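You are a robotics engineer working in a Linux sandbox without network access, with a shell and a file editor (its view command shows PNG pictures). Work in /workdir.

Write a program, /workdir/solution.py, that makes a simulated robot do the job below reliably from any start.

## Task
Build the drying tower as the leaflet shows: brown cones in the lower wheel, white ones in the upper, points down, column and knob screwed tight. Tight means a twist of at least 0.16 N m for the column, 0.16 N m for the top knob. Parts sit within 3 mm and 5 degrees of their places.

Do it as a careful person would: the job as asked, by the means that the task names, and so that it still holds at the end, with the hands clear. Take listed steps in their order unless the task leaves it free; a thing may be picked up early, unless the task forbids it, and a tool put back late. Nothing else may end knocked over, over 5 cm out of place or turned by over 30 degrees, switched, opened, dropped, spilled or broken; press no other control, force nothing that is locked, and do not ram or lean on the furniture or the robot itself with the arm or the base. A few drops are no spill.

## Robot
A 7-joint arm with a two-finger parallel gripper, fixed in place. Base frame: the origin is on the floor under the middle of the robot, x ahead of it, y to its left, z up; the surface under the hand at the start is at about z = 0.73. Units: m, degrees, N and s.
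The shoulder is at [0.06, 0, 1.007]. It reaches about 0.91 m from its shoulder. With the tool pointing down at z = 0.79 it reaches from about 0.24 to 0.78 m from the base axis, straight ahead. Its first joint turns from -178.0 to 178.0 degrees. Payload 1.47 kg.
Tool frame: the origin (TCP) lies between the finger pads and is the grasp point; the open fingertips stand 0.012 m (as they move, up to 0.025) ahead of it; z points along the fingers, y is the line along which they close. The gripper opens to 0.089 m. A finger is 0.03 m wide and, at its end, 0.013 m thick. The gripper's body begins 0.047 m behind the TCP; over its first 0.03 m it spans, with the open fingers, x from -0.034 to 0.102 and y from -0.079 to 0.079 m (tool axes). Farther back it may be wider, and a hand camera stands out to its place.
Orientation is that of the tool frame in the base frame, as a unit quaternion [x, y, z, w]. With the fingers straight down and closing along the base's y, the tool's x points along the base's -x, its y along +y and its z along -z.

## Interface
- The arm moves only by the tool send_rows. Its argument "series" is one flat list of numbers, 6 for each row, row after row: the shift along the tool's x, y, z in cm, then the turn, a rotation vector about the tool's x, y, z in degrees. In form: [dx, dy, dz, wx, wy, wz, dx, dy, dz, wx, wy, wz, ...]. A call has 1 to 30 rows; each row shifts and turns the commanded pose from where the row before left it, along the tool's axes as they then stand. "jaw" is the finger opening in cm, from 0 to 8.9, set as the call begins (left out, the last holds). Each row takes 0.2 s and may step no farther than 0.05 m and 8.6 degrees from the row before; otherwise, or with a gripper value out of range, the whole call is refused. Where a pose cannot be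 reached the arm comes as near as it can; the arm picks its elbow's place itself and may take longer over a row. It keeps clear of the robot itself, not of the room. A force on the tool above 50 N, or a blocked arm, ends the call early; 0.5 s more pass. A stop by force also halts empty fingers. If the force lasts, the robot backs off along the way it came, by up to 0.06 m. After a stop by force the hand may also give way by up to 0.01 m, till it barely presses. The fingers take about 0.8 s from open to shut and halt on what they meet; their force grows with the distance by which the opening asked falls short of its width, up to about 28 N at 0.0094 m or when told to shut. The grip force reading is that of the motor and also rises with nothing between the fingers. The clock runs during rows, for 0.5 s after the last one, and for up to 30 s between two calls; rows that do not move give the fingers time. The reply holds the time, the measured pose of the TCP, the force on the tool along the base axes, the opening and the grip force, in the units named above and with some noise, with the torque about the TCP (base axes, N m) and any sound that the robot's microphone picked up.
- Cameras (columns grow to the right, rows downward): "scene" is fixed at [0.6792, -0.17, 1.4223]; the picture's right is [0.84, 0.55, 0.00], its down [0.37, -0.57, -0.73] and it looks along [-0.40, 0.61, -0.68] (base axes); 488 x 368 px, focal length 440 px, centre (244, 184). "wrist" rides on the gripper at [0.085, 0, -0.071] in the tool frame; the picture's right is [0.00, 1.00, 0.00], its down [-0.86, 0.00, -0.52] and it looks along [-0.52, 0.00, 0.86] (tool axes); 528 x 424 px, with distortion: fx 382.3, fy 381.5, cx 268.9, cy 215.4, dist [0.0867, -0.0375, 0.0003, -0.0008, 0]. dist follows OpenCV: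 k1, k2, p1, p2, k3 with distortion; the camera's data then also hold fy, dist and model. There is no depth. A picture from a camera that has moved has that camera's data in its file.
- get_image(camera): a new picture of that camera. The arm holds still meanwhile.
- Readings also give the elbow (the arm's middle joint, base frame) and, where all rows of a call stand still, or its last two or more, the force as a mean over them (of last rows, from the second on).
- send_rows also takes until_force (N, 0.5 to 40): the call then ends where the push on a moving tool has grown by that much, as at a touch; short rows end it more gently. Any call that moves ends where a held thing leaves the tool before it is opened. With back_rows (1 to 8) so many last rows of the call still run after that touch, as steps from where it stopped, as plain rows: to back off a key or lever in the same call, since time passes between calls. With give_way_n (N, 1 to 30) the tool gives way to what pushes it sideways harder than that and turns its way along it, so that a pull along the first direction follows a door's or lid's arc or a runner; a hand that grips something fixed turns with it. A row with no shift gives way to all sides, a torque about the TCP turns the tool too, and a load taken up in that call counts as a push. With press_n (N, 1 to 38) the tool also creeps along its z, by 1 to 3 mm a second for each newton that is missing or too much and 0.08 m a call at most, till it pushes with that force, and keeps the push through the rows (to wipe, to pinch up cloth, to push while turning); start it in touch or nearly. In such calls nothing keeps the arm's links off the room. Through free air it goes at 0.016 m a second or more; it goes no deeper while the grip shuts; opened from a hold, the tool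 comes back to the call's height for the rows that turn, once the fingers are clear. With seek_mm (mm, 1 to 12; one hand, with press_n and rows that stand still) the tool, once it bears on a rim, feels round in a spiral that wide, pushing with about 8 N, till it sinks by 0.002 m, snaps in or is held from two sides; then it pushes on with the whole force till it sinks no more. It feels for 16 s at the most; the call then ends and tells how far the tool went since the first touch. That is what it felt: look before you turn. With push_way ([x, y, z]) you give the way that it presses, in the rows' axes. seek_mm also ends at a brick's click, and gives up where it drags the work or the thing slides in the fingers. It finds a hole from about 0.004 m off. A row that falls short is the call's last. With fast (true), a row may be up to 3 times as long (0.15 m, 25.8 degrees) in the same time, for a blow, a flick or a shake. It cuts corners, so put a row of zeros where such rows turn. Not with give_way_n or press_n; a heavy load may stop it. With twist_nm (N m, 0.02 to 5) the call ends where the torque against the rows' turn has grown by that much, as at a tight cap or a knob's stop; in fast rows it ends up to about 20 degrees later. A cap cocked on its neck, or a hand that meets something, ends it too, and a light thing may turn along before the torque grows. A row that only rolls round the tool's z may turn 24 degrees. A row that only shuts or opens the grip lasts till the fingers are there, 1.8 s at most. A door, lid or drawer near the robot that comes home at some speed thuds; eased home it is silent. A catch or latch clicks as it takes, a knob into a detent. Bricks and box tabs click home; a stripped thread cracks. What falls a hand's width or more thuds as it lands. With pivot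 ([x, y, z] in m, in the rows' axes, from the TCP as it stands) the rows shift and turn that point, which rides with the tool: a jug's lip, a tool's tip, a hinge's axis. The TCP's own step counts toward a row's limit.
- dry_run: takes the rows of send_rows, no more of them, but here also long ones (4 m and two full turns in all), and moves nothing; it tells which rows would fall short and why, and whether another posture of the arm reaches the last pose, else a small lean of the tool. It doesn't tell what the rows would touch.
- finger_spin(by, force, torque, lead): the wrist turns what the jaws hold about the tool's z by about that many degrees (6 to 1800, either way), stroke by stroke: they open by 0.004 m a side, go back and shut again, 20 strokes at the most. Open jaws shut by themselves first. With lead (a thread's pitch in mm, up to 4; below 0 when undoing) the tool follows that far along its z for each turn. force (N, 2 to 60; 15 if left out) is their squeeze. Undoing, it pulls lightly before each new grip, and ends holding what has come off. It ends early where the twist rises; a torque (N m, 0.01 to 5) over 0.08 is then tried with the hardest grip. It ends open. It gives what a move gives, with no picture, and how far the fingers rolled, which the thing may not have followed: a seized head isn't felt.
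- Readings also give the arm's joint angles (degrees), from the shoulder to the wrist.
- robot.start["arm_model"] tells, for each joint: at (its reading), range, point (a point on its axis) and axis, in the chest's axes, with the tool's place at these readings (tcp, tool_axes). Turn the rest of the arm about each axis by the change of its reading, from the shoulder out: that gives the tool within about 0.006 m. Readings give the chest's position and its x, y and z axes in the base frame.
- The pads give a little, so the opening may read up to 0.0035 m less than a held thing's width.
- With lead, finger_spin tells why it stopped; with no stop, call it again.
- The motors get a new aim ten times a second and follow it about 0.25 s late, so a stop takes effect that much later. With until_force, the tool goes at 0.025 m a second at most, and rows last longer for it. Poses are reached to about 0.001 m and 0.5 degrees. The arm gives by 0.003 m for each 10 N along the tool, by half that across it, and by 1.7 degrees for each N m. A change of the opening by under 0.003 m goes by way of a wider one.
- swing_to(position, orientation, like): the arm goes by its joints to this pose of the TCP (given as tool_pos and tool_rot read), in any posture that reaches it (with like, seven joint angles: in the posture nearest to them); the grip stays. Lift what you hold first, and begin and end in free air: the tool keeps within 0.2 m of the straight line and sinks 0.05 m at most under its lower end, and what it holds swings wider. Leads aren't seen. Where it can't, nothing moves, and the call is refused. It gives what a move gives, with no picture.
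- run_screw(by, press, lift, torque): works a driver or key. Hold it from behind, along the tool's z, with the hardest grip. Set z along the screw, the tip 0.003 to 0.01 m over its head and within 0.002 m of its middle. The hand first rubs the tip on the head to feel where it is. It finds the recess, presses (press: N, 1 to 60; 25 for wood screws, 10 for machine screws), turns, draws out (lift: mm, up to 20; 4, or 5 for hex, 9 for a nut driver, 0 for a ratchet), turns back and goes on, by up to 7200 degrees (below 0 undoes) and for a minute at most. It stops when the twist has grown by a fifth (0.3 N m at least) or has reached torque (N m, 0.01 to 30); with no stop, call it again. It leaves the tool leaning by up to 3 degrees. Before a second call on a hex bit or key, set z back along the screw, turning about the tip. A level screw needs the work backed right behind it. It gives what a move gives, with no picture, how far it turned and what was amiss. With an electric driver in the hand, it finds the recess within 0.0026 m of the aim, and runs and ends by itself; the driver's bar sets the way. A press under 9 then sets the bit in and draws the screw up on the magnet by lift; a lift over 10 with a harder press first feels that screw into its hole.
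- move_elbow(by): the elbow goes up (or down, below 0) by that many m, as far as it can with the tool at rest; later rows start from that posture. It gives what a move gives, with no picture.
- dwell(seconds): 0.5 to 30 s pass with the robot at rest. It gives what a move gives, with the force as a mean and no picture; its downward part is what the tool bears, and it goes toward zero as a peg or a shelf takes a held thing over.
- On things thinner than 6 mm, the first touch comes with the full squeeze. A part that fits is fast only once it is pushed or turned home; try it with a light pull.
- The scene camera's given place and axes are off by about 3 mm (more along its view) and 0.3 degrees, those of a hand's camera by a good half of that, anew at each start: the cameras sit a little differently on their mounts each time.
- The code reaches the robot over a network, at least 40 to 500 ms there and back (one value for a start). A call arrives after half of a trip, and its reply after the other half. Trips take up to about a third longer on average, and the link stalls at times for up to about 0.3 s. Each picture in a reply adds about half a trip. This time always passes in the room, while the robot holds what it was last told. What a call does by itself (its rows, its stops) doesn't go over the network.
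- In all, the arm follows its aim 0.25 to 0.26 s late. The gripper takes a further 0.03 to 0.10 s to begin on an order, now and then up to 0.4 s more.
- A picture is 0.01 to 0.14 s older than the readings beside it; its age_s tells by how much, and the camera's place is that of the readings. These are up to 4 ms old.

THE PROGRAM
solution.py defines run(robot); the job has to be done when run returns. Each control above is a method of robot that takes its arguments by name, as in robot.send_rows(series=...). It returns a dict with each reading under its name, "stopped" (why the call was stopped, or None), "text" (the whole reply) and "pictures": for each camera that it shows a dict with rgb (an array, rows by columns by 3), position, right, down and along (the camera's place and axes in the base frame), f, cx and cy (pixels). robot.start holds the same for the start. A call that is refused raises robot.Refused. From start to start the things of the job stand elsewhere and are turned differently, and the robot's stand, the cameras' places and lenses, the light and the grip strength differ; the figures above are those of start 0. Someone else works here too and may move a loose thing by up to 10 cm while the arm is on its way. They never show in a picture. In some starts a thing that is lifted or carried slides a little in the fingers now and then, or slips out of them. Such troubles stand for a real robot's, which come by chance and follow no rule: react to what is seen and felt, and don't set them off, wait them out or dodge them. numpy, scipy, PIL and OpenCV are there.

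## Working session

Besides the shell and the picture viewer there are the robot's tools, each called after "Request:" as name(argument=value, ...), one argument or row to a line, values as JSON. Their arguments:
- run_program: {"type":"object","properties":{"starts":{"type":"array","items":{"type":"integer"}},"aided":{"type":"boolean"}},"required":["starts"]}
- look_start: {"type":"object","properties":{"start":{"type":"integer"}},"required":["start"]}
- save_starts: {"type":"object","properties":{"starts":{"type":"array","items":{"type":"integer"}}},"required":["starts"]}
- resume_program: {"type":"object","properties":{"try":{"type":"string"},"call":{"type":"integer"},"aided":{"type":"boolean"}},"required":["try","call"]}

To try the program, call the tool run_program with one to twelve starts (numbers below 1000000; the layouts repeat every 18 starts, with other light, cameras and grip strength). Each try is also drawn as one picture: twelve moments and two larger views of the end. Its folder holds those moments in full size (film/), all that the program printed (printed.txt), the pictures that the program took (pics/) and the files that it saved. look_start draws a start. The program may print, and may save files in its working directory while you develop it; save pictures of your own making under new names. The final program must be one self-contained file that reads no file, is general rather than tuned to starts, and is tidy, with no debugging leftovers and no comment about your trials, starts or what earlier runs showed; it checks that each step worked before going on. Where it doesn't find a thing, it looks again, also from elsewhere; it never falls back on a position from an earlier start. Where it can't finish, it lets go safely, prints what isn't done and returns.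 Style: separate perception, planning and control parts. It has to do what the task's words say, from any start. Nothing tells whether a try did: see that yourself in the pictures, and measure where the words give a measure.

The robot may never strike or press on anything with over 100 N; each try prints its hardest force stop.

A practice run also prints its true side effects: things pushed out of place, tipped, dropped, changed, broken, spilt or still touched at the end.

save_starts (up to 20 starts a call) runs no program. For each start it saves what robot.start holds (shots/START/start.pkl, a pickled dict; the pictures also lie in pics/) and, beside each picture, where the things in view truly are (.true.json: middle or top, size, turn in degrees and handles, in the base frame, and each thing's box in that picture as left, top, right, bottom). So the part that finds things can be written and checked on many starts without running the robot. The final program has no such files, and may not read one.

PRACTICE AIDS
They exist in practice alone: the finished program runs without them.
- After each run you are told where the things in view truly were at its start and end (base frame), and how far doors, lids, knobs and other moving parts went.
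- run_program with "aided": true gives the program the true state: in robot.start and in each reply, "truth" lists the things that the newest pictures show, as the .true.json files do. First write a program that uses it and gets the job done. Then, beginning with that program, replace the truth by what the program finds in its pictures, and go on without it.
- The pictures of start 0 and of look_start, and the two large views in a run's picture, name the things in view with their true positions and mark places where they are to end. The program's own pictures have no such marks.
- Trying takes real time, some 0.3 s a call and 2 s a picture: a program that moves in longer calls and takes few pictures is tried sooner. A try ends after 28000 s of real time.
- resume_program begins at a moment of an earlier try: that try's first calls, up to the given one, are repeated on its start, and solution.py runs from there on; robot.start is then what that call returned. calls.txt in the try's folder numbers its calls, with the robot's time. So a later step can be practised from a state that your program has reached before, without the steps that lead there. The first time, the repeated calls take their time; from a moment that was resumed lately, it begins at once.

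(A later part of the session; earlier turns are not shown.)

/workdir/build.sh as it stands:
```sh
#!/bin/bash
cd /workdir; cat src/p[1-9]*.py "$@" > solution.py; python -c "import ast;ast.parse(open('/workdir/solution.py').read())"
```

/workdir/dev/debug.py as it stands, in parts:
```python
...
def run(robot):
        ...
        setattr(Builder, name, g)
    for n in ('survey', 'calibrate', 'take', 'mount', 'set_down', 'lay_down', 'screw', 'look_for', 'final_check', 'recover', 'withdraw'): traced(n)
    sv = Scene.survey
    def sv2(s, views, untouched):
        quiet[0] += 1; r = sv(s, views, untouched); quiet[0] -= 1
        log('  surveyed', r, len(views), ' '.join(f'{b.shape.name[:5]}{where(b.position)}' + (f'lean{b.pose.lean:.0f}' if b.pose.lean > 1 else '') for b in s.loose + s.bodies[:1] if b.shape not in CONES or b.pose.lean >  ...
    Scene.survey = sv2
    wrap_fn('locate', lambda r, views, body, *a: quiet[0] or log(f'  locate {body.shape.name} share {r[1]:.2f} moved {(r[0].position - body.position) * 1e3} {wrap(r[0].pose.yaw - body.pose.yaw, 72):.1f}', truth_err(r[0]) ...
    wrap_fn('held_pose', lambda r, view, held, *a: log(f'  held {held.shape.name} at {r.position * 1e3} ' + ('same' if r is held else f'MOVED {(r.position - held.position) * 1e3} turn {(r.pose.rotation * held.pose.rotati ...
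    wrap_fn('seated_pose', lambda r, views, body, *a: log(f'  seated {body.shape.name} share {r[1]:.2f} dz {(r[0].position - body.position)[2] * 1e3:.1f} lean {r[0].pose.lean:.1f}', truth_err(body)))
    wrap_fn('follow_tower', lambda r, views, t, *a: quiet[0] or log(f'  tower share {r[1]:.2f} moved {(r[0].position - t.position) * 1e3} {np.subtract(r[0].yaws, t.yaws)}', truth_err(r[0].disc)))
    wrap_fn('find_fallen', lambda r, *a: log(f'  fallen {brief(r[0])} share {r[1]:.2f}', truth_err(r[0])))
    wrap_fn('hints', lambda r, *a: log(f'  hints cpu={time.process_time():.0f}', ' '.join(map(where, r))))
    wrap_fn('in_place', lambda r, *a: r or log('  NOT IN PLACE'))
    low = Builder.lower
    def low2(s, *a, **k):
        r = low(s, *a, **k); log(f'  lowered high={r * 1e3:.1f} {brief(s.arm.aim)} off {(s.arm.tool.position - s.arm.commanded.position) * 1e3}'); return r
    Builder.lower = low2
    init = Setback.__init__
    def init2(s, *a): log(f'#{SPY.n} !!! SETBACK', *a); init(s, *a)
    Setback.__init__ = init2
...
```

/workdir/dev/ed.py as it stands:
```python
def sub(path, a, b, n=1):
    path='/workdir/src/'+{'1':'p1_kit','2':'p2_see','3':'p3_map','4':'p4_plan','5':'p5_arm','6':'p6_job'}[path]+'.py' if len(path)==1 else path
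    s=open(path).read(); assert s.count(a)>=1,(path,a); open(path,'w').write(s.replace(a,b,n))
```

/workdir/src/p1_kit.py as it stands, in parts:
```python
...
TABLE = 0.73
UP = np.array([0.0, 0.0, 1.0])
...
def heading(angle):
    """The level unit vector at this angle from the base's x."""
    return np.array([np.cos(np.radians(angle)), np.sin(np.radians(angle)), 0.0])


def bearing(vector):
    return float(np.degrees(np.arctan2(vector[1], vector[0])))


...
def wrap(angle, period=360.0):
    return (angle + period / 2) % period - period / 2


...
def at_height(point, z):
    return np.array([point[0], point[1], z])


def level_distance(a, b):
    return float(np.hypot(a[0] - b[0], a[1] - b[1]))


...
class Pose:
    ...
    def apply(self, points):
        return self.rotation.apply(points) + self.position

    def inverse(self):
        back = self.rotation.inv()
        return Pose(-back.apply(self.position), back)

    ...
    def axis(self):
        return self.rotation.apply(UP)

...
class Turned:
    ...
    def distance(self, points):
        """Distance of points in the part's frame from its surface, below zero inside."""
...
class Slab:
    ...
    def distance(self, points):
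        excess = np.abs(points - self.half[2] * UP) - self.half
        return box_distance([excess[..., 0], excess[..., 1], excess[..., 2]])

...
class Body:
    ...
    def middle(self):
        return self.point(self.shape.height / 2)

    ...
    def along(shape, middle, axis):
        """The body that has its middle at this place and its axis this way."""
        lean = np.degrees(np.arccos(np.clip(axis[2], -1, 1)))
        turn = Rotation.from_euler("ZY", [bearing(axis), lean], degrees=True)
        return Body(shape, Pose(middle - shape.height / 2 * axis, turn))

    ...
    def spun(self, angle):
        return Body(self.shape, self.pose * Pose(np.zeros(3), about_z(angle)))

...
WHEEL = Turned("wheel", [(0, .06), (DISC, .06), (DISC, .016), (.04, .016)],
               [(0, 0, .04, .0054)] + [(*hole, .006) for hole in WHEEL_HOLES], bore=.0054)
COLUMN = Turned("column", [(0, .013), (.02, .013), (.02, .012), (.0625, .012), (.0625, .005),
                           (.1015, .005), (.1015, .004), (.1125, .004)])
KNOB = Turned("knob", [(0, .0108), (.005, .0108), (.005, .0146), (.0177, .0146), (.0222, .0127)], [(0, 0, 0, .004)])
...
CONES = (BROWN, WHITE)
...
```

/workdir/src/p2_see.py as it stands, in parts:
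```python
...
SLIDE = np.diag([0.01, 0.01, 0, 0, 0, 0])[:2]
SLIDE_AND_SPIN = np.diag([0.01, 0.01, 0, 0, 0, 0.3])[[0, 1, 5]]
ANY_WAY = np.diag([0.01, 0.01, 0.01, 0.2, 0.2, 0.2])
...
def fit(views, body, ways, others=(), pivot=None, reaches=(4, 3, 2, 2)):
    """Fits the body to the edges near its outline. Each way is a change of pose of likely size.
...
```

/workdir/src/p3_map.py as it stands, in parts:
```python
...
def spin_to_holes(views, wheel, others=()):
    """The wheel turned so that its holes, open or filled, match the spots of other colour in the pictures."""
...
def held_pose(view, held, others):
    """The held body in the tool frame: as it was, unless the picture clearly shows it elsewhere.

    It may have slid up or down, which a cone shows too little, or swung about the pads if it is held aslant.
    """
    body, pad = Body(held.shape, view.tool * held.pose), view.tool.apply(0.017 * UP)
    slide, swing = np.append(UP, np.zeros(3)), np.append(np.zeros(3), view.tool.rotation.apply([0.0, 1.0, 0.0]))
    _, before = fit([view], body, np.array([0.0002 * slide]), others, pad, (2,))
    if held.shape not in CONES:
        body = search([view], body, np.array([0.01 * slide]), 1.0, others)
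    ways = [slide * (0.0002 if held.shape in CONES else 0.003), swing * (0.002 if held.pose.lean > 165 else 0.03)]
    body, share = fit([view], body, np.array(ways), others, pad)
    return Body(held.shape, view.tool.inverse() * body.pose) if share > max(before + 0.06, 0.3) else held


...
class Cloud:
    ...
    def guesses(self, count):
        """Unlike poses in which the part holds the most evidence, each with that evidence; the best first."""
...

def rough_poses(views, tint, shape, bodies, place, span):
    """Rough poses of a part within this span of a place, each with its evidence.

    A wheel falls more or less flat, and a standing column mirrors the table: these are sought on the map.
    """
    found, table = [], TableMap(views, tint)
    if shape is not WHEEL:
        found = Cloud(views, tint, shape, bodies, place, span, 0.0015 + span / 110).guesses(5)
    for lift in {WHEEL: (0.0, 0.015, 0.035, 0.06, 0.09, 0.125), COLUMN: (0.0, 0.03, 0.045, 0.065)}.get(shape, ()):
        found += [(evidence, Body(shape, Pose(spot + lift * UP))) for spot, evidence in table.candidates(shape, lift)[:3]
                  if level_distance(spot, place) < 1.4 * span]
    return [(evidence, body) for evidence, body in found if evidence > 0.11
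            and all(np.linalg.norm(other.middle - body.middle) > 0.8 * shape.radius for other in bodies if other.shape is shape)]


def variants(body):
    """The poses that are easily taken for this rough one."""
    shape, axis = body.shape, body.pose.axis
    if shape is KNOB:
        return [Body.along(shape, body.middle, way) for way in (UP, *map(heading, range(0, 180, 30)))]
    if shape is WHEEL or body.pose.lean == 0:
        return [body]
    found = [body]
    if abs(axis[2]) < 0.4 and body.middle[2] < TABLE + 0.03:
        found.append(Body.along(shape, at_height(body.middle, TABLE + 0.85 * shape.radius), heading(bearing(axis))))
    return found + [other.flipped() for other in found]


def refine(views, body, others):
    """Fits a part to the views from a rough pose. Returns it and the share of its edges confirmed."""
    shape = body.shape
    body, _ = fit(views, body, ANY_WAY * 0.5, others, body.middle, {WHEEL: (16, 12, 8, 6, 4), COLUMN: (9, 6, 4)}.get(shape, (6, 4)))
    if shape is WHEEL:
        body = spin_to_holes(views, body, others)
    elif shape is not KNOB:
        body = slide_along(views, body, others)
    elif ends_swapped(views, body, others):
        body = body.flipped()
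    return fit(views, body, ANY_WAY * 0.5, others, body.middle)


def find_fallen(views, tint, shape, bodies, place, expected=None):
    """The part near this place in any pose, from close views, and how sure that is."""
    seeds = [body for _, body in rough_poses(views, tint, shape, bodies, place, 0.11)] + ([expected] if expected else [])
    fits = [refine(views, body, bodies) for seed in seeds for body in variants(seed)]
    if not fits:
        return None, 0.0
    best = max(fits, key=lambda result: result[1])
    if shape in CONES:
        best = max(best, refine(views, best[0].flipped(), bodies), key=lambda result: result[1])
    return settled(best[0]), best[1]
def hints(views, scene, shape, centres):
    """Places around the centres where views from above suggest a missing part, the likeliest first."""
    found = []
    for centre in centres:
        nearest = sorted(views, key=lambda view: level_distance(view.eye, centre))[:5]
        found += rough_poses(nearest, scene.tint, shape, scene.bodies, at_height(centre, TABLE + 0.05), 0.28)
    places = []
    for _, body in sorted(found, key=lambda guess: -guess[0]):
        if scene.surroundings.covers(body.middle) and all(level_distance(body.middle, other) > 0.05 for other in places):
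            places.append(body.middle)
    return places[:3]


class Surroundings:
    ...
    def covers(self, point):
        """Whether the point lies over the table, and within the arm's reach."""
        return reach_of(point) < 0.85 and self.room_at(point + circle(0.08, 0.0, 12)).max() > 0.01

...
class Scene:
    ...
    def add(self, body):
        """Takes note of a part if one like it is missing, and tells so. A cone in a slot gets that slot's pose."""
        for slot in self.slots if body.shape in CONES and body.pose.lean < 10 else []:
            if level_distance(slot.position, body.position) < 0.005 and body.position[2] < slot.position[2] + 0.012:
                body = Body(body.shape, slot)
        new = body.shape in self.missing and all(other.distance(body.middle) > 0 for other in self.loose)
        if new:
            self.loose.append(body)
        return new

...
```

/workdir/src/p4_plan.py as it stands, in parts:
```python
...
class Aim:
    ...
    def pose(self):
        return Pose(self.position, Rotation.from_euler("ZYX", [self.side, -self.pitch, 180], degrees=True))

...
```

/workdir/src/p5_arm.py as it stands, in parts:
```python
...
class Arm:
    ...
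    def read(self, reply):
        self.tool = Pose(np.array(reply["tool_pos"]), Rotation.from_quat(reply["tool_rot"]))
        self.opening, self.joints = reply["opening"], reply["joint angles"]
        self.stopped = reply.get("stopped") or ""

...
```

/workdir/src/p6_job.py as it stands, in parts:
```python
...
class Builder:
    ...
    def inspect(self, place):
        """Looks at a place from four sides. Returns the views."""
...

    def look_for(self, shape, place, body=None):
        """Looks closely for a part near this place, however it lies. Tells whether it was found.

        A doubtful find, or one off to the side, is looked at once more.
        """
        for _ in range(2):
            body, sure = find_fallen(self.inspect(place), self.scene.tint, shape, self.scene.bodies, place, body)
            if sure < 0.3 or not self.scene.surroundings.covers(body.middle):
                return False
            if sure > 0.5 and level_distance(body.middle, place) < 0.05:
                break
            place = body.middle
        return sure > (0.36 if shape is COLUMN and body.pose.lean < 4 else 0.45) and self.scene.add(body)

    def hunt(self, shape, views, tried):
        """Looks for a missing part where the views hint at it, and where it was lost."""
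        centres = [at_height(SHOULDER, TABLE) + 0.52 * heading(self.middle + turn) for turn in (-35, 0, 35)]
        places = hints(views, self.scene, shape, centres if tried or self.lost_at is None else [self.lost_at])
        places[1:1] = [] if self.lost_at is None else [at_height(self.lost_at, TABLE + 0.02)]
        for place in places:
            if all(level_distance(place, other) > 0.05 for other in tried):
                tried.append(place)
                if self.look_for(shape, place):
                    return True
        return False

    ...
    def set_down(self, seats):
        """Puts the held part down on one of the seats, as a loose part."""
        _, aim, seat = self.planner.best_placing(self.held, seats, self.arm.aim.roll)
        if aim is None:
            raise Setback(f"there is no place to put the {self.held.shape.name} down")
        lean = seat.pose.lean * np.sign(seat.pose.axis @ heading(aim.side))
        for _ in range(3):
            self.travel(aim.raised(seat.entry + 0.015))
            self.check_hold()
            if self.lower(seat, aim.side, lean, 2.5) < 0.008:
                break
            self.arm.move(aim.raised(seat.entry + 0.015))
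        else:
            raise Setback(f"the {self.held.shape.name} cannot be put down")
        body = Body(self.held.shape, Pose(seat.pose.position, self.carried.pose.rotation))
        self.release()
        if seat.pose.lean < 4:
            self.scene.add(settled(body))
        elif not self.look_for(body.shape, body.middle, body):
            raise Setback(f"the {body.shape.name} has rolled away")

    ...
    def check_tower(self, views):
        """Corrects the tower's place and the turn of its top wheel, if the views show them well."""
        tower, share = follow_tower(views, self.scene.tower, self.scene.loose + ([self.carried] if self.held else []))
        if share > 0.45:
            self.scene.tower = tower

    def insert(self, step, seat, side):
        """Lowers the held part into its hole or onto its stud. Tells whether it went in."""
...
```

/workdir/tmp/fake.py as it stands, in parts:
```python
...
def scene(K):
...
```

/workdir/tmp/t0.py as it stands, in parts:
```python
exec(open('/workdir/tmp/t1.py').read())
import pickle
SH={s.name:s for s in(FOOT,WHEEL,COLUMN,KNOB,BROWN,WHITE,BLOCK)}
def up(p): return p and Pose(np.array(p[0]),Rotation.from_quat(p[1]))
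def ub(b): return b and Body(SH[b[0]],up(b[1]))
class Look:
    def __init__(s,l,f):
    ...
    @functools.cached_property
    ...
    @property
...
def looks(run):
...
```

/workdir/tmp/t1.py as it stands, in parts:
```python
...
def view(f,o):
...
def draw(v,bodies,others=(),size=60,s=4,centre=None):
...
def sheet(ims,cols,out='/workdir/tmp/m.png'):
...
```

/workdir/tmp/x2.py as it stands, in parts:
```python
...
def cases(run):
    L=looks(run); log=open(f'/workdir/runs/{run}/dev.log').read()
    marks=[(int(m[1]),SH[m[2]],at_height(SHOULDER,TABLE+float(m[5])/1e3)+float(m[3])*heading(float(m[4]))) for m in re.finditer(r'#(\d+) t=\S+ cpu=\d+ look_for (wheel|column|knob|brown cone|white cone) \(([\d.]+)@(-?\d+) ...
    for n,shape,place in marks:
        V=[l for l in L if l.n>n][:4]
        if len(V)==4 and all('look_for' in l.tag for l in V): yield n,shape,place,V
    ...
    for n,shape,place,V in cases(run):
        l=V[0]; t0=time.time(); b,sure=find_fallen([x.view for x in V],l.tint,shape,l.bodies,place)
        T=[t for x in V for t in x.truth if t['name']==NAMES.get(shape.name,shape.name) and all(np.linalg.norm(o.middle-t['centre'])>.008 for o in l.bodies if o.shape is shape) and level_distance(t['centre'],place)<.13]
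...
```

View /workdir/tmp/m.png

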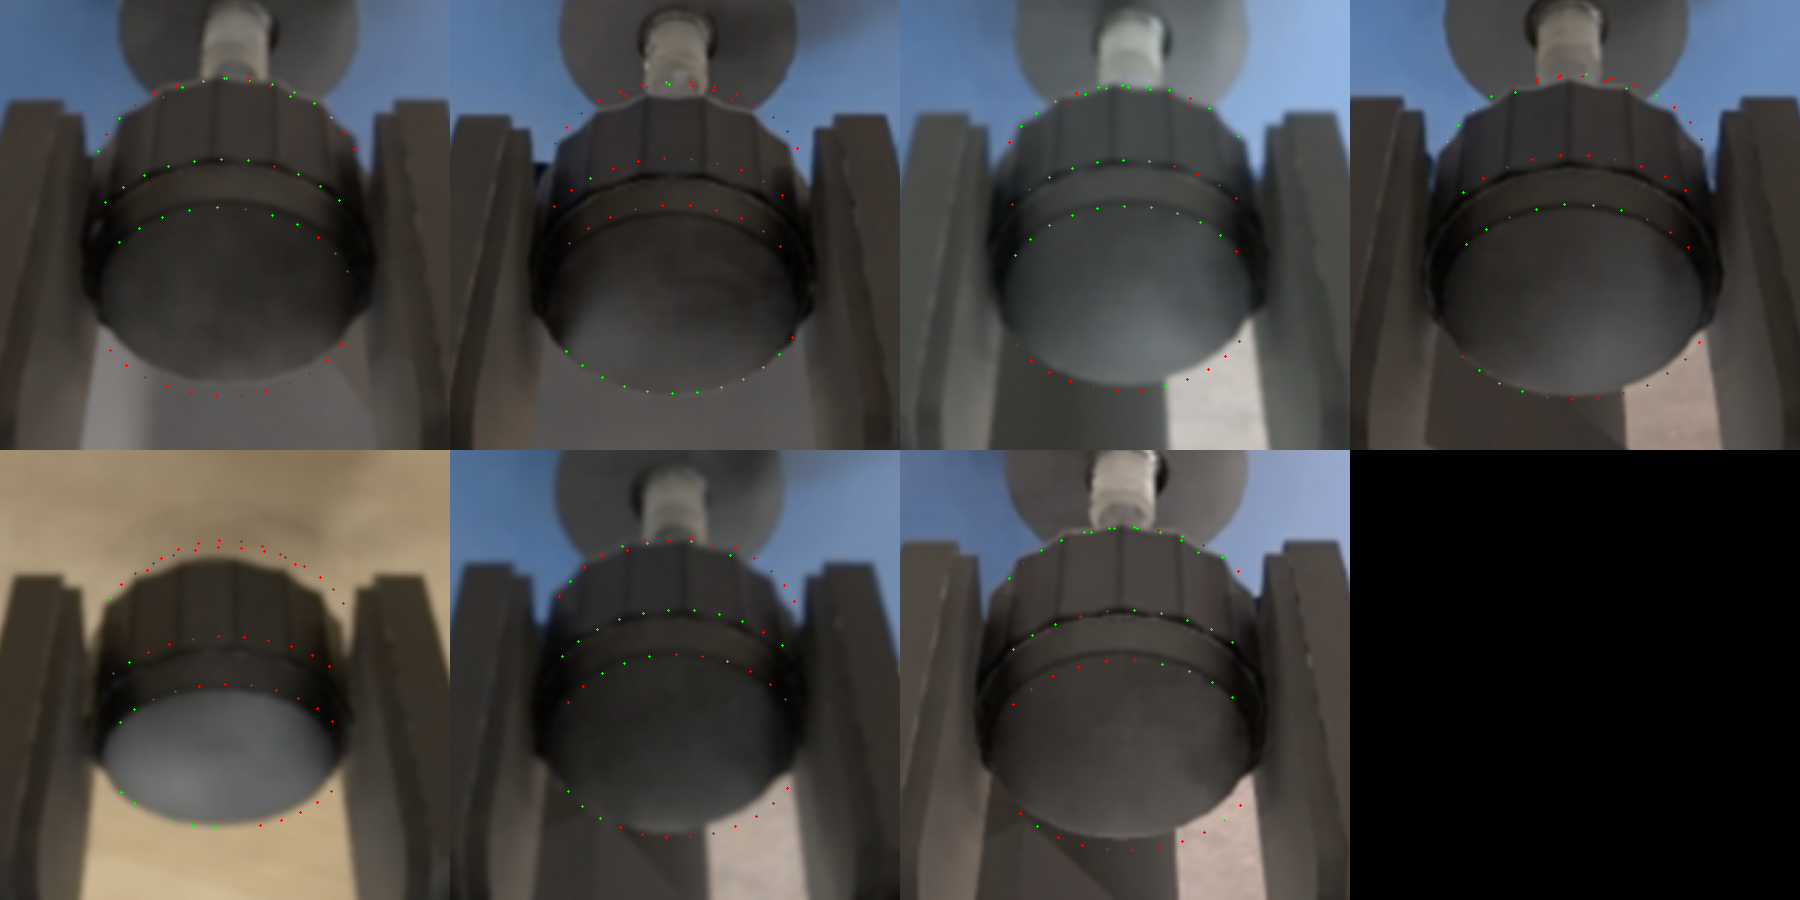

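```bash
cd /workdir; python - <<'E'
exec(open('/workdir/dev/ed.py').read())
sub('3','''    It may have slid up or down, which a cone shows too little, or swung about the pads if it is held aslant.
''','''    It may have slid up or down, or swung about the pads if it is held aslant.
    A slide shows too little on a cone, and on the knob unless it is a long one.
''')
sub('3','''    return Body(held.shape, view.tool.inverse() * body.pose) if share > max(before + 0.06, 0.3) else held
''','''    seen = Body(held.shape, view.tool.inverse() * body.pose)
    telling = held.shape is not KNOB or np.linalg.norm(seen.position - held.position) > 0.0035
    return seen if telling and share > max(before + 0.06, 0.3) else held
''')
sub('3','''    """Fits a part to the views from a rough pose. Returns it and the share of its edges confirmed."""
''','''    """Fits a part to the views from a rough pose. Returns it and how sure that is: two views have to confirm it."""
''')
sub('3','''    return fit(views, body, ANY_WAY * 0.5, others, body.middle)


def find_fallen(views, tint, shape, bodies, place, expected=None):
    """The part near this place in any pose, from close views, and how sure that is."""
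    seeds = [body for _, body in rough_poses(views, tint, shape, bodies, place, 0.11)] + ([expected] if expected else [])
    fits = [refine(views, body, bodies) for seed in seeds for body in variants(seed)]
    if not fits:
        return None, 0.0
    best = max(fits, key=lambda result: result[1])
    if shape in CONES:
''','''    body, share = fit(views, body, ANY_WAY * 0.5, others, body.middle)
    singly = sorted(fit([view], body, SLIDE * 0.01, others, reaches=(2,))[1] for view in views)
    return body, min(share, 1.2 * singly[-2])


def find_fallen(views, tint, guess, bodies):
    """The part near where it is guessed to be, in any pose, from close views; and how sure that is."""
    seeds = [guess, *(body for _, body in rough_poses(views, tint, guess.shape, bodies, guess.middle, 0.11))]
    best = max((refine(views, body, bodies) for seed in seeds for body in variants(seed)), key=lambda result: result[1])
    if guess.shape in CONES:
''')
sub('3','''    """Places around the centres where views from above suggest a missing part, the likeliest first."""
''','''    """Rough poses around the centres in which views from above suggest a missing part, the likeliest first."""
''')
sub('3','''    places = []
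    for _, body in sorted(found, key=lambda guess: -guess[0]):
        if scene.surroundings.covers(body.middle) and all(level_distance(body.middle, other) > 0.05 for other in places):
            places.append(body.middle)
    return places[:3]
''','''    guesses = []
    for _, body in sorted(found, key=lambda guess: -guess[0]):
        apart = all(level_distance(body.middle, other.middle) > 0.05 for other in guesses)
        if apart and scene.surroundings.covers(body.middle):
            guesses.append(body)
    return guesses[:3]
''')
sub('3','''    if abs(axis[2]) < 0.4 and body.middle[2] < TABLE + 0.03:
        found.append(Body.along(shape, at_height(body.middle, TABLE + 0.85 * shape.radius), heading(bearing(axis))))
''','''    if abs(axis[2]) < 0.4 and body.middle[2] < TABLE + 0.03:
        found.append(Body.along(shape, at_height(body.middle, TABLE + 0.85 * shape.radius), heading(bearing(axis))))
    if abs(axis[2]) > 0.95 and body.middle[2] < TABLE + 0.08:
        found.append(Body(shape, Pose(at_height(body.middle, TABLE))))
''')
sub('6','''    def look_for(self, shape, place, body=None):
        """Looks closely for a part near this place, however it lies. Tells whether it was found.

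        A doubtful find, or one off to the side, is looked at once more.
        """
        for _ in range(2):
            body, sure = find_fallen(self.inspect(place), self.scene.tint, shape, self.scene.bodies, place, body)
            if sure < 0.3 or not self.scene.surroundings.covers(body.middle):
                return False
            if sure > 0.5 and level_distance(body.middle, place) < 0.05:
                break
            place = body.middle
        return sure > (0.36 if shape is COLUMN and body.pose.lean < 4 else 0.45) and self.scene.add(body)
''','''    def look_for(self, body):
        """Looks closely for a part near where it is guessed to be, however it lies. Tells whether it was found.

        A doubtful find, or one off to the side, is looked at once more.
        """
        for _ in range(2):
            place = body.middle
            body, sure = find_fallen(self.inspect(place), self.scene.tint, body, self.scene.bodies)
            if sure < 0.3 or not self.scene.surroundings.covers(body.middle):
                return False
            if sure > 0.5 and level_distance(body.middle, place) < 0.05:
                break
        return sure > (0.36 if body.shape is COLUMN and body.pose.lean < 4 else 0.45) and self.scene.add(body)
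''')
sub('6','''        places = hints(views, self.scene, shape, centres if tried or self.lost_at is None else [self.lost_at])
        places[1:1] = [] if self.lost_at is None else [at_height(self.lost_at, TABLE + 0.02)]
        for place in places:
            if all(level_distance(place, other) > 0.05 for other in tried):
                tried.append(place)
                if self.look_for(shape, place):
                    return True
''','''        guesses = hints(views, self.scene, shape, centres if tried or self.lost_at is None else [self.lost_at])
        guesses[1:1] = [] if self.lost_at is None else [Body(shape, Pose(at_height(self.lost_at, TABLE)))]
        for guess in guesses:
            if all(level_distance(guess.middle, place) > 0.05 for place in tried):
                tried.append(guess.middle)
                if self.look_for(guess):
                    return True
''')
sub('6','self.look_for(body.shape, body.middle, body)','self.look_for(body)')
sub('dev/debug.py',"' '.join(map(where, r))","' '.join(map(brief, r))")
sub('tmp/x2.py',"find_fallen([x.view for x in V],l.tint,shape,l.bodies,place)","find_fallen([x.view for x in V],l.tint,Body.along(shape,place,UP),l.bodies)")
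sub('tmp/x2.py',r"cone) \(([",r"cone) ?\(([")
E
python tmp/x2.py 029_start50 029_start39
```

```text
029_start50 78 column 27s TRUE sure 0.55 err [-1.2  0.3  0.3] lean 0/0
029_start50 317 white cone 8s TRUE sure 0.63 err [-1.5 -0.5  0. ] lean 0/0
029_start50 438 white cone 6s none sure 0.27 at [290.8 429.8 924. ] lean 180
029_start50 447 white cone 6s none sure 0.69 at [384.9 442.6 783. ] lean 0
029_start50 464 white cone 7s none sure 0.29 at [346.  396.7 864.8] lean 180
029_start50 497 white cone 8s TRUE sure 0.70 err [-1.2 -0.3  0. ] lean 0/0
029_start50 513 white cone 6s none sure 0.16 at [363.8 528.2 953.5] lean 0
029_start50 572 white cone 7s none sure 0.25 at [323.5 470.6 954.2] lean 180
029_start50 595 white cone 6s none sure 0.35 at [377.3 507.3 772. ] lean 0
029_start50 620 white cone 8s TRUE sure 0.63 err [-1.3 -0.5  0. ] lean 0/0
029_start50 645 white cone 7s none sure 0.20 at [376.  402.3 847.2] lean 0
029_start50 673 white cone 6s none sure 0.05 at [322.8 538.7 966.9] lean 0
029_start50 696 white cone 7s none sure 0.24 at [322.  475.2 971.5] lean 180
029_start50 705 white cone 6s none sure 0.35 at [377.9 505.7 772.4] lean 174
029_start50 726 white cone 8s TRUE sure 0.66 err [-1.4 -0.4  0. ] lean 0/0
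029_start50 742 white cone 5s none sure 0.06 at [292.7 552.2 885. ] lean 0
029_start50 777 white cone 6s none sure 0.34 at [291.4 429.3 909.3] lean 180
029_start50 800 white cone 6s none sure 0.34 at [380.  506.1 772.4] lean 174
029_start50 831 white cone 7s TRUE sure 0.59 err [-1.  -0.3  0. ] lean 0/0
029_start50 859 white cone 6s none sure 0.21 at [331.6 490.7 974.8] lean 0
029_start39 57 wheel 4s TRUE sure 0.82 err [-0.3 -0.2  0. ] lean 0/0
```

```bash
cd /workdir; python - <<'E'
exec(open('/workdir/dev/ed.py').read())
sub('3','''def rough_poses(''','''def is_new(body, known):
    """Whether a body is not one of the known ones seen anew."""
    if body.shape is WHEEL:
        return all(np.linalg.norm(other.middle - body.middle) > 0.036 for other in known if other.shape is WHEEL)
    return all(other.distance(body.middle) > -0.001 for other in known)


def rough_poses(''')
sub('3','''    return [(evidence, body) for evidence, body in found if evidence > 0.11
            and all(np.linalg.norm(other.middle - body.middle) > 0.8 * shape.radius for other in bodies if other.shape is shape)]
''','''    return [(evidence, body) for evidence, body in found if evidence > 0.11 and is_new(body, bodies)]
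''')
sub('3','''    return body, min(share, 1.2 * singly[-2])
''','''    return body, min(share, 1.2 * singly[-2]) * is_new(body, others)
''')
sub('3','''        new = body.shape in self.missing and all(other.distance(body.middle) > 0 for other in self.loose)
''','''        new = body.shape in self.missing and is_new(body, self.loose)
''')
E
grep -n "high=18.6" -B6 -A8 runs/029_start50/dev.log | cut -c1-260; grep -h -B3 -A3 "NOT IN" runs/029_start{36,42}/dev.log | cut -c1-200; grep -h "seated" runs/029*/dev.log | awk '{print $2,$3}' | sort | uniq -c;  grep -h "seated .* cone" runs/029*/dev.log | sed -E 's/.*dz (\S+) lean (\S+) err.*/\1 \2/' | sort -n | tr '\n' ';'
```

```text
73-#176 t=526.2 cpu=109 take brown cone(0.57@28 z50) lean 0 r=0.565 roll=-15 pitch=0 J=[36, 11, 26, 118, -6, 52, 34]
74-  locate brown cone share 0.67 moved [-1.  -0.7  0. ] 0.0 err [-1.7 -0.7  0. ] lean 0.0/0
75-  locate brown cone share 0.83 moved [0.3 0.3 0. ] 0.0 err [-1.4 -0.4  0. ] lean 0.0/0
76-#186 t=549.3 cpu=112 mount brown cone J=[19, 25, 11, 103, -6, 53, 19]
77-  held brown cone at [ 0.2 -0.  90.7] same o=0.0109 err [-0.6 -2.2 -0.2] lean 0.2/0
78-  tower share 0.55 moved [0. 0. 0.] [0.5 0. ] err [-2.   0.8  0. ] lean 0.0/0 yaw -0.2
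79:  lowered high=18.6 r=0.498 roll=30 pitch=-0 off [-0.3 -0.1  0. ]
80-  held brown cone at [ 0.2 -0.  90.7] same o=0.0109 err [-0.1 -0.8 -0.4] lean 0.2/1
81-  tower share 0.54 moved [0. 0. 0.] [-1.9  0. ] err [-2.   0.8  0. ] lean 0.0/0 yaw -0.2
82-  lowered high=-0.1 r=0.497 roll=30 pitch=-0 off [-0.3 -0.4  0. ]
83-  tower share 0.54 moved [0. 0. 0.] [-1.3  0. ] err [-2.   0.8  0. ] lean 0.0/0 yaw -0.5
84-  seated brown cone share 0.46 dz 0.7 lean 0.4 err [-1.3 -0.   0. ] lean 0.0/0
85-#205 t=579.5 cpu=118 take brown cone(0.56@32 z50) lean 0 r=0.564 roll=30 pitch=0 J=[28, 12, 29, 118, -7, 52, -24]
86-  locate brown cone share 0.74 moved [0.8 1.8 0. ] 0.0 err [-0.  2.  0.] lean 0.0/0
87-  locate brown cone share 0.81 moved [-1.3 -3.   0. ] 0.0 err [-1.3 -1.   0. ] lean 0.0/0
  lowered high=0.0 r=0.361 roll=0 pitch=0 off [-0.2  1.1  0. ]
  tower share 0.76 moved [0. 0. 0.] [ 0.  -0.2] err [ 0.6 -0.1  0. ] lean 0.0/0 yaw 0.5
  seated white cone share 0.85 dz 3.6 lean 1.6 err [-0.2 -0.8  0. ] lean 0.0/0
  NOT IN PLACE
  tower share 0.70 moved [0. 0. 0.] [ 0.  -0.3] err [ 0.6 -0.1  0. ] lean 0.0/0 yaw 0.2
  seated white cone share 0.87 dz 0.9 lean 0.6 err [-0.3 -0.6  0. ] lean 0.0/0
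#284 t=885.8 cpu=107 take white cone(0.54@32 z50) lean 0 r=0.538 roll=-75 pitch=0 J=[36, -26, 24, 133, 10, 71, 125]
--
  lowered high=-0.1 r=0.447 roll=40 pitch=-0 off [ 0.8 -0.8  0. ]
  tower share 0.64 moved [0. 0. 0.] [-0.  0.] err [-0.2 -0.   0. ] lean 0.0/0 yaw -0.2
  seated brown cone share 0.00 dz 0.0 lean 0.0 err [-0.2  1.3  0. ] lean 0.0/0
  NOT IN PLACE
  tower share 0.74 moved [0. 0. 0.] [0.3 0. ] err [-0.2 -0.   0. ] lean 0.0/0 yaw 0.1
  seated brown cone share 0.89 dz 1.1 lean 0.7 err [0.1 1.2 0. ] lean 0.0/0
#169 t=428.9 cpu=76 take brown cone(0.61@23 z50) lean 0 r=0.609 roll=-90 pitch=0 J=[15, -9, 25, 128, 4, 60, 128]
     31 brown cone
      6 column share
      6 knob share
     12 wheel share
     56 white cone
-2.8 0.7;-2.6 1.2;-2.5 1.2;-2.5 2.4;-2.0 1.1;-2.0 1.4;-1.9 0.5;-1.9 2.3;-1.8 0.5;-1.5 0.6;-1.4 1.8;-1.2 0.7;-1.2 0.7;-1.1 0.7;-1.0 0.8;-0.8 0.4;-0.7 0.6;-0.7 0.9;-0.5 0.5;-0.4 1.0;-0.3 0.5;-0.2 0.1;-0.2 0.6;-0.1 0.0;-0.0 0.9;-0.0 1.0;0.0 0.0;0.0 0.4;0.2 0.2;0.2 0.4;0.3 0.2;0.3 0.4;0.4 0.9;0.4 1.1;0.5 0.3;0.5 0.3;0.5 0.7;0.6 0.3;0.6 0.8;0.6 1.1;0.7 0.1;0.7 0.4;0.7 0.6;0.7 0.7;0.8 0.3;0.8 0.5;0.8 0.5;0.8 0.6;0.8 0.6;0.9 0.1;0.9 0.3;0.9 0.4;0.9 0.6;0.9 1.0;1.0 0.3;1.0 0.4;1.1 0.3;1.1 0.6;1.1 0.7;1.2 0.4;1.2 0.5;1.2 0.6;1.2 1.3;1.3 0.1;1.3 0.3;1.3 0.8;1.4 0.4;1.4 0.4;1.4 0.6;1.4 1.0;1.5 0.3;1.5 0.5;1.5 0.8;1.6 0.2;1.7 0.2;1.7 0.3;1.7 0.4;1.8 0.5;1.9 0.3;1.9 0.6;1.9 0.7;2.0 0.3;2.1 0.8;2.4 0.3;2.6 1.1;3.6 1.6;5.6 2.1;
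```

```bash
cd /workdir; for s in 53 36 39; do grep -E "mount (wheel|column|knob)|tower share|held wheel|seated (wheel|knob|col)" runs/029_start$s/dev.log | grep -A6 -E "mount (wheel|column|knob)" | cut -c1-120 | grep -v "^--" | tail -22; echo; done
```

```text
  tower share 0.94 moved [0. 0. 0.] [0. 0.] err [0.1 0.4 0.2] lean 0.0/0
  tower share 0.83 moved [0. 0. 0.] [0.2 0. ] err [1.1 1.4 0. ] lean 0.0/0 yaw 0.4
  seated wheel share 0.62 dz 1.2 lean 1.3 err [1.1 1.4 0. ] lean 0.0/0 yaw 0.4
#48 t=135.6 cpu=33 mount column J=[82, 47, 16, 73, -14, 62, -8]
  tower share 0.88 moved [0. 0. 0.] [0. 0.] err [1.1 1.4 0. ] lean 0.0/0 yaw 0.4
  tower share 0.72 moved [0. 0. 0.] [-0.1  0. ] err [1.1 1.4 0. ] lean 0.0/0 yaw 0.3
  seated column share 0.71 dz 0.4 lean 0.2 err [ 1.1  0.4 -0.7] lean 0.0/0
  tower share 0.83 moved [-0.9 -1.4  0. ] [-0.1  0. ] err [ 0.2 -0.   0. ] lean 0.0/0 yaw 0.3
  tower share 0.77 moved [0. 0. 0.] [-0.3  0. ] err [ 0.2 -0.   0. ] lean 0.0/0 yaw -0.1
  tower share 0.80 moved [0. 0. 0.] [0.5 0. ] err [ 0.2 -0.   0. ] lean 0.0/0 yaw 0.4
#163 t=484.6 cpu=81 mount wheel J=[71, 34, 6, 97, -4, 50, 3]
  held wheel at [ 0.2 -0.  52.2] same o=0.0302 err [0.4 0.3 0.3] lean 0.0/0 yaw 2.9
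  tower share 0.75 moved [0. 0. 0.] [-1.  0.] err [ 0.2 -0.   0. ] lean 0.0/0 yaw -1.2
  tower share 0.82 moved [0. 0. 0.] [ 0.  -3.3] err [-0.8 -0.   0. ] lean 0.0/0 yaw -0.3
  seated wheel share 0.67 dz 0.4 lean 1.3 err [-0.8 -0.   0. ] lean 0.0/0 yaw -0.3
#179 t=521.2 cpu=88 mount knob J=[55, 57, 4, 60, -4, 63, -14]
  tower share 0.79 moved [0. 0. 0.] [ 0.  -0.1] err [-0.8 -0.   0. ] lean 0.0/0 yaw -0.4
  tower share 0.79 moved [0. 0. 0.] [0.  0.2] err [ 0.2 -0.   0. ] lean 0.0/0 yaw -0.2
  seated knob share 0.68 dz -2.6 lean 2.2 err [ 0.2 -1.  -0.9] lean 0.0/0
  tower share 0.89 moved [0. 0. 0.] [0.  0.2] err [ 0.2 -0.   0. ] lean 0.0/0 yaw 0.0
  tower share 0.85 moved [0. 0. 0.] [ 0.  -0.2] err [ 0.2 -0.   0. ] lean 0.0/0 yaw -0.2
  tower share 0.70 moved [0. 0. 0.] [0.  0.5] err [ 0.2 -0.   0. ] lean 0.0/0 yaw 0.3

  tower share 0.81 moved [0. 0. 0.] [0. 0.] err [ 0.6 -0.1  0.2] lean 0.0/0
  tower share 0.67 moved [0. 0. 0.] [5.3 0. ] err [ 0.6 -0.1  0. ] lean 0.0/0 yaw 0.3
  seated wheel share 0.70 dz 0.2 lean 0.2 err [ 0.6 -0.1  0. ] lean 0.0/0 yaw 0.3
#57 t=143.1 cpu=32 mount column J=[78, 42, 20, 82, -15, 58, -6]
  tower share 0.76 moved [0. 0. 0.] [-0.1  0. ] err [ 0.6 -0.1  0. ] lean 0.0/0 yaw 0.2
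  tower share 0.75 moved [0. 0. 0.] [0.1 0. ] err [ 0.6 -0.1  0. ] lean 0.0/0 yaw 0.3
  seated column share 0.71 dz 0.0 lean 0.1 err [ 0.6 -0.1 -0.7] lean 0.0/0
  tower share 0.84 moved [0. 0. 0.] [-0.  0.] err [ 0.6 -0.1  0. ] lean 0.0/0 yaw 0.2
  tower share 0.79 moved [0. 0. 0.] [0.5 0. ] err [ 0.6 -0.1  0. ] lean 0.0/0 yaw -0.3
  tower share 0.67 moved [0. 0. 0.] [0.1 0. ] err [ 0.6 -0.1  0. ] lean 0.0/0 yaw -0.2
#187 t=528.0 cpu=78 mount wheel J=[45, 43, 15, 83, -12, 56, -83]
  held wheel at [-1.8 -0.  51.7] same o=0.032 err [-0.  -1.4  0.1] lean 0.3/0 yaw 0.2
  tower share 0.80 moved [0. 0. 0.] [0.5 0. ] err [ 0.6 -0.1  0. ] lean 0.0/0 yaw 0.6
  tower share 0.72 moved [0. 0. 0.] [ 0.  -0.6] err [ 0.6 -0.1  0. ] lean 0.0/0 yaw -0.6
  seated wheel share 0.57 dz 1.3 lean 0.8 err [ 0.6 -0.1  0. ] lean 0.0/0 yaw -0.6
#206 t=581.0 cpu=85 mount knob J=[59, 32, 22, 106, -17, 45, 11]
  tower share 0.74 moved [0. 0. 0.] [0.  0.3] err [ 0.6 -0.1  0. ] lean 0.0/0 yaw -0.3
  tower share 0.75 moved [0. 0. 0.] [0.  1.3] err [ 0.6 -0.1  0. ] lean 0.0/0 yaw -0.0
  seated knob share 0.65 dz 0.4 lean 1.4 err [ 0.6 -0.1 -0.9] lean 0.0/0
  tower share 0.81 moved [0. 0. 0.] [0.  0.2] err [ 0.6 -0.1  0. ] lean 0.0/0 yaw 0.2
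  tower share 0.77 moved [0. 0. 0.] [ 0.  -0.6] err [ 0.6 -0.1  0. ] lean 0.0/0 yaw -0.4
  tower share 0.67 moved [0. 0. 0.] [0.  0.2] err [ 0.6 -0.1  0. ] lean 0.0/0 yaw -0.2

  tower share 0.00 moved [0. 0. 0.] [0. 0.] err [-0.6 -0.4  0.2] lean 0.0/0
  tower share 0.76 moved [0. 0. 0.] [-0.5  0. ] err [-0.6 -0.4  0. ] lean 0.0/0 yaw -0.3
  seated wheel share 0.75 dz -0.2 lean 0.6 err [-0.6 -0.4  0. ] lean 0.0/0 yaw -0.3
#109 t=248.7 cpu=67 mount column J=[93, 41, -8, 80, 6, 59, 12]
  tower share 0.83 moved [0. 0. 0.] [0.2 0. ] err [-0.6 -0.4  0. ] lean 0.0/0 yaw -0.1
  tower share 0.77 moved [0. 0. 0.] [-0.1  0. ] err [-0.6  0.6  0. ] lean 0.0/0 yaw -0.2
  seated column share 0.73 dz 1.5 lean 0.4 err [-0.6 -0.4 -0.7] lean 0.0/0
  tower share 0.85 moved [0. 0. 0.] [-0.  0.] err [-0.6  0.6  0. ] lean 0.0/0 yaw -0.2
  tower share 0.78 moved [0. 0. 0.] [0.6 0. ] err [-0.6 -0.4  0. ] lean 0.0/0 yaw 0.4
  tower share 0.63 moved [0. 0. 0.] [-0.4  0. ] err [-0.6 -0.4  0. ] lean 0.0/0 yaw -0.1
#243 t=596.0 cpu=118 mount wheel J=[83, 33, 19, 100, -13, 49, 9]
  held wheel at [ 0.4  0.  51.8] MOVED [ 0.   0.  -0.6] turn [-0.   0.1 -0. ] o=0.0315 err [ 0.  -0.8  0. ] lean 0.1/0 y
  tower share 0.75 moved [0. 0. 0.] [2.2 0. ] err [-0.6 -0.4  0. ] lean 0.0/0 yaw 1.6
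  tower share 0.81 moved [0. 0. 0.] [0.  3.1] err [-0.6 -0.4  0. ] lean 0.0/0 yaw 0.5
  seated wheel share 0.83 dz 0.4 lean 0.3 err [-0.6 -0.4  0. ] lean 0.0/0 yaw 0.5
#259 t=629.6 cpu=124 mount knob J=[66, 40, 13, 92, -11, 50, 6]
  tower share 0.78 moved [0. 0. 0.] [0.  0.4] err [-0.6 -0.4  0. ] lean 0.0/0 yaw 1.0
  tower share 0.78 moved [0. 0. 0.] [ 0.  -0.7] err [-0.6 -0.4  0. ] lean 0.0/0 yaw 0.3
  seated knob share 0.76 dz 1.8 lean 1.2 err [-0.6 -0.4 -0.9] lean 0.0/0
  tower share 0.89 moved [0. 0. 0.] [0.  0.1] err [-0.6 -0.4  0. ] lean 0.0/0 yaw 0.4
  tower share 0.82 moved [0. 0. 0.] [0.  0.1] err [-0.6 -0.4  0. ] lean 0.0/0 yaw 0.5
  tower share 0.71 moved [0. 0. 0.] [ 0.  -0.3] err [-0.6 -0.4  0. ] lean 0.0/0 yaw 0.2
```

```bash
cd /workdir; for s in 53 36 39 40 42 50; do grep -E "locate wheel|held wheel" runs/029_start$s/dev.log | sed -E 's/^ +(locate|held).*yaw/\1/' | tr '\n' ' '; echo; done; cat > tmp/x5.py <<'E'
exec(open('/workdir/tmp/t0.py').read())
ims=[]
for s in (36,39,40,42,50,53):
    for l in looks(f'029_start{s}'):
        if l.tag[-1]=='check_hold' and l.held.shape is WHEEL:
            v=l.view; b=Body(WHEEL,l.tool*l.held.pose); t=min([t for t in l.truth if t['name']=='cone wheel'],key=lambda t:np.linalg.norm(b.middle-t['centre']))
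            c=spin_to_holes([v],b,l.bodies); d,sh=fit([v],c,SLIDE_AND_SPIN*[[.1],[.1],[1]],l.bodies); e,sh2=fit([v],b,SLIDE_AND_SPIN*[[.1],[.1],[1]],l.bodies,reaches=(9,6,4,2))
            print(s,l.n,[round(wrap(x.pose.yaw-t['yaw'],72),1) for x in (b,c,d,e)],round(sh,2),round(sh2,2)); ims.append(draw(v,[d],l.bodies,size=220,s=1))
sheet(ims,4)
E
python tmp/x5.py
```

```text
locate -0.5 locate -0.7 held -0.7 locate 0.3 locate 3.2 held 2.9 
locate -0.3 locate -0.1 held -0.0 locate 0.1 locate -0.0 held 0.2 
locate -0.1 locate -20.5 locate 0.5 locate 0.3 held 0.3 locate 0.2 locate -2.8 held -3.2 
locate 0.5 locate 0.5 held -0.0 locate -0.0 locate -0.1 held 0.2 
locate 0.1 locate -0.2 held -0.4 locate -0.5 locate -0.6 held 0.4 
locate -0.2 locate -0.3 held -5.1 locate 0.1 locate 0.1 held -0.3 
36 41 [-0.0, -0.0, 0.1, 0.2] 0.54 0.52
36 189 [0.2, 0.2, 0.4, 0.3] 0.72 0.72
39 94 [0.3, 0.3, 0.0, 0.0] 0.75 0.76
39 245 [-3.2, -3.2, -2.5, -0.2] 0.46 0.56
40 30 [-0.0, -0.0, 0.2, 0.2] 0.55 0.56
40 178 [0.2, 0.2, 0.6, -0.1] 0.4 0.42
42 47 [-0.4, -0.4, -0.5, -0.5] 0.72 0.71
42 231 [0.4, 0.4, 0.5, 0.5] 0.42 0.44
50 40 [-5.1, -2.1, -0.1, -0.2] 0.62 0.61
50 239 [-0.3, -0.3, 0.2, 0.1] 0.75 0.75
53 33 [-0.7, 2.3, 0.6, -0.7] 0.7 0.72
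53 165 [2.9, 2.9, 2.7, -0.1] 0.65 0.8
```

View /workdir/tmp/m.png

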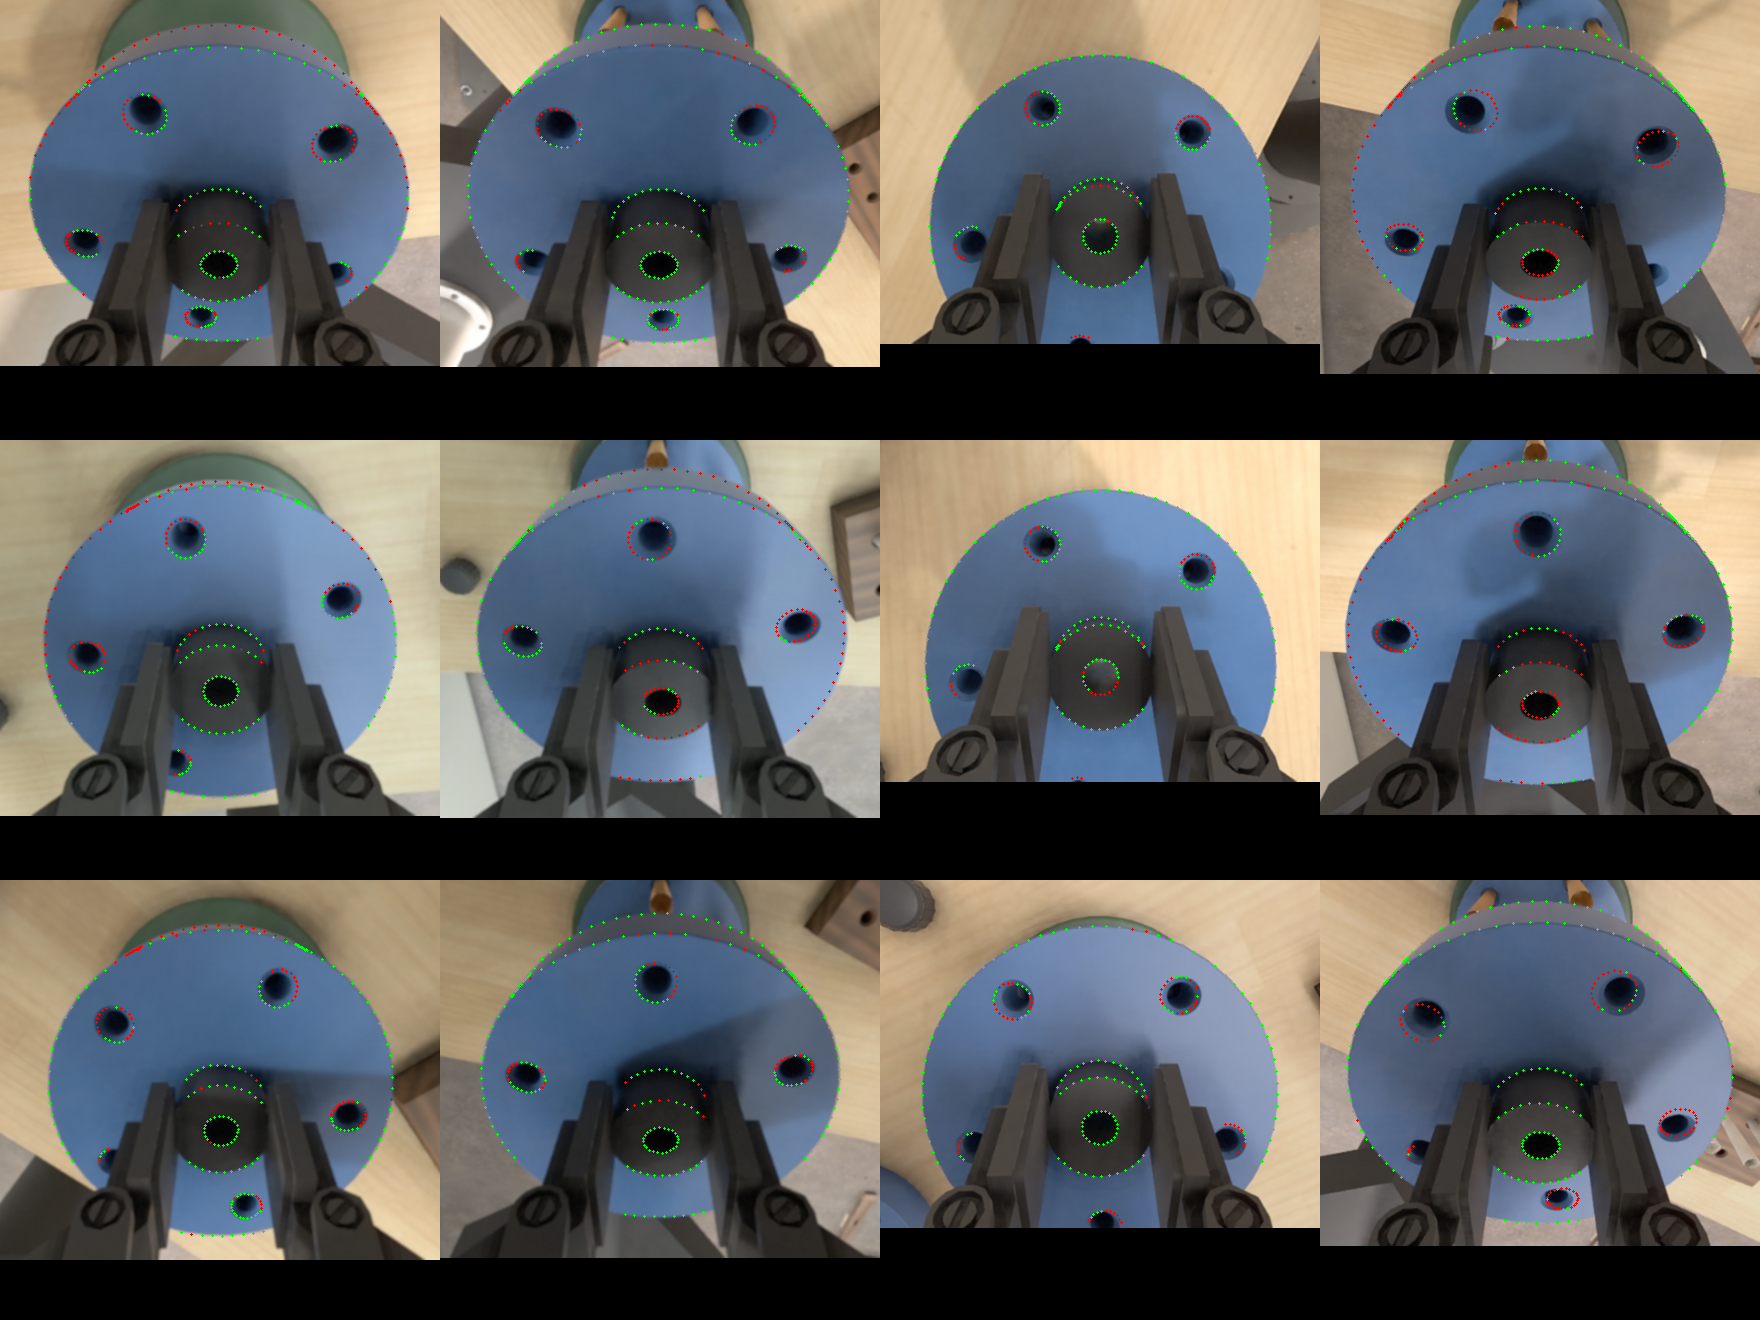

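```bash
cd /workdir; python - <<'E'
exec(open('/workdir/dev/ed.py').read())
sub('3','''    body, pad = Body(held.shape, view.tool * held.pose), view.tool.apply(0.017 * UP)
''','''    body, pad = Body(held.shape, view.tool * held.pose), view.tool.apply(0.017 * UP)
    if held.shape is WHEEL:
        seen, _ = fit([view], body, SLIDE_AND_SPIN * [[0.1], [0.1], [1.0]], others, reaches=(9, 6, 4, 2))
        held, body = (wheel.spun(wrap(seen.pose.yaw - body.pose.yaw)) for wheel in (held, body))
''')
sub('6','''        if share > 0.45:
            self.scene.tower = tower
''','''        if share > 0.45:
            hidden = self.held and self.held.shape is WHEEL
            self.scene.tower = replace(tower, yaws=self.scene.tower.yaws) if hidden else tower
''')
sub('dev/debug.py',"('same' if r is held else","('same' if np.allclose(r.position, held.position) else")
E
grep -n "held, body = " -B3 -A3 src/p3*.py; sed -i 's/^SEED, MAXDROPS, KEEP = .*/SEED, MAXDROPS, KEEP = 1, 4, .15/' dev/drops.py; ./build.sh dev/debug.py dev/drops.py; python -c "import solution"
```

```text
250-    body, pad = Body(held.shape, view.tool * held.pose), view.tool.apply(0.017 * UP)
251-    if held.shape is WHEEL:
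252-        seen, _ = fit([view], body, SLIDE_AND_SPIN * [[0.1], [0.1], [1.0]], others, reaches=(9, 6, 4, 2))
253:        held, body = (wheel.spun(wrap(seen.pose.yaw - body.pose.yaw)) for wheel in (held, body))
254-    slide, swing = np.append(UP, np.zeros(3)), np.append(np.zeros(3), view.tool.rotation.apply([0.0, 1.0, 0.0]))
255-    _, before = fit([view], body, np.array([0.0002 * slide]), others, pad, (2,))
256-    if held.shape not in CONES:
```

```bash
cd /workdir; python - <<'E'
exec(open('/workdir/dev/ed.py').read())
sub('3','''        held, body = (wheel.spun(wrap(seen.pose.yaw - body.pose.yaw)) for wheel in (held, body))
''','''        turn = seen.pose.yaw - body.pose.yaw
        held, body = held.spun(turn), body.spun(turn)
''')
E
./build.sh dev/debug.py dev/drops.py; python -c "import solution"
```

```text
(no output)
```

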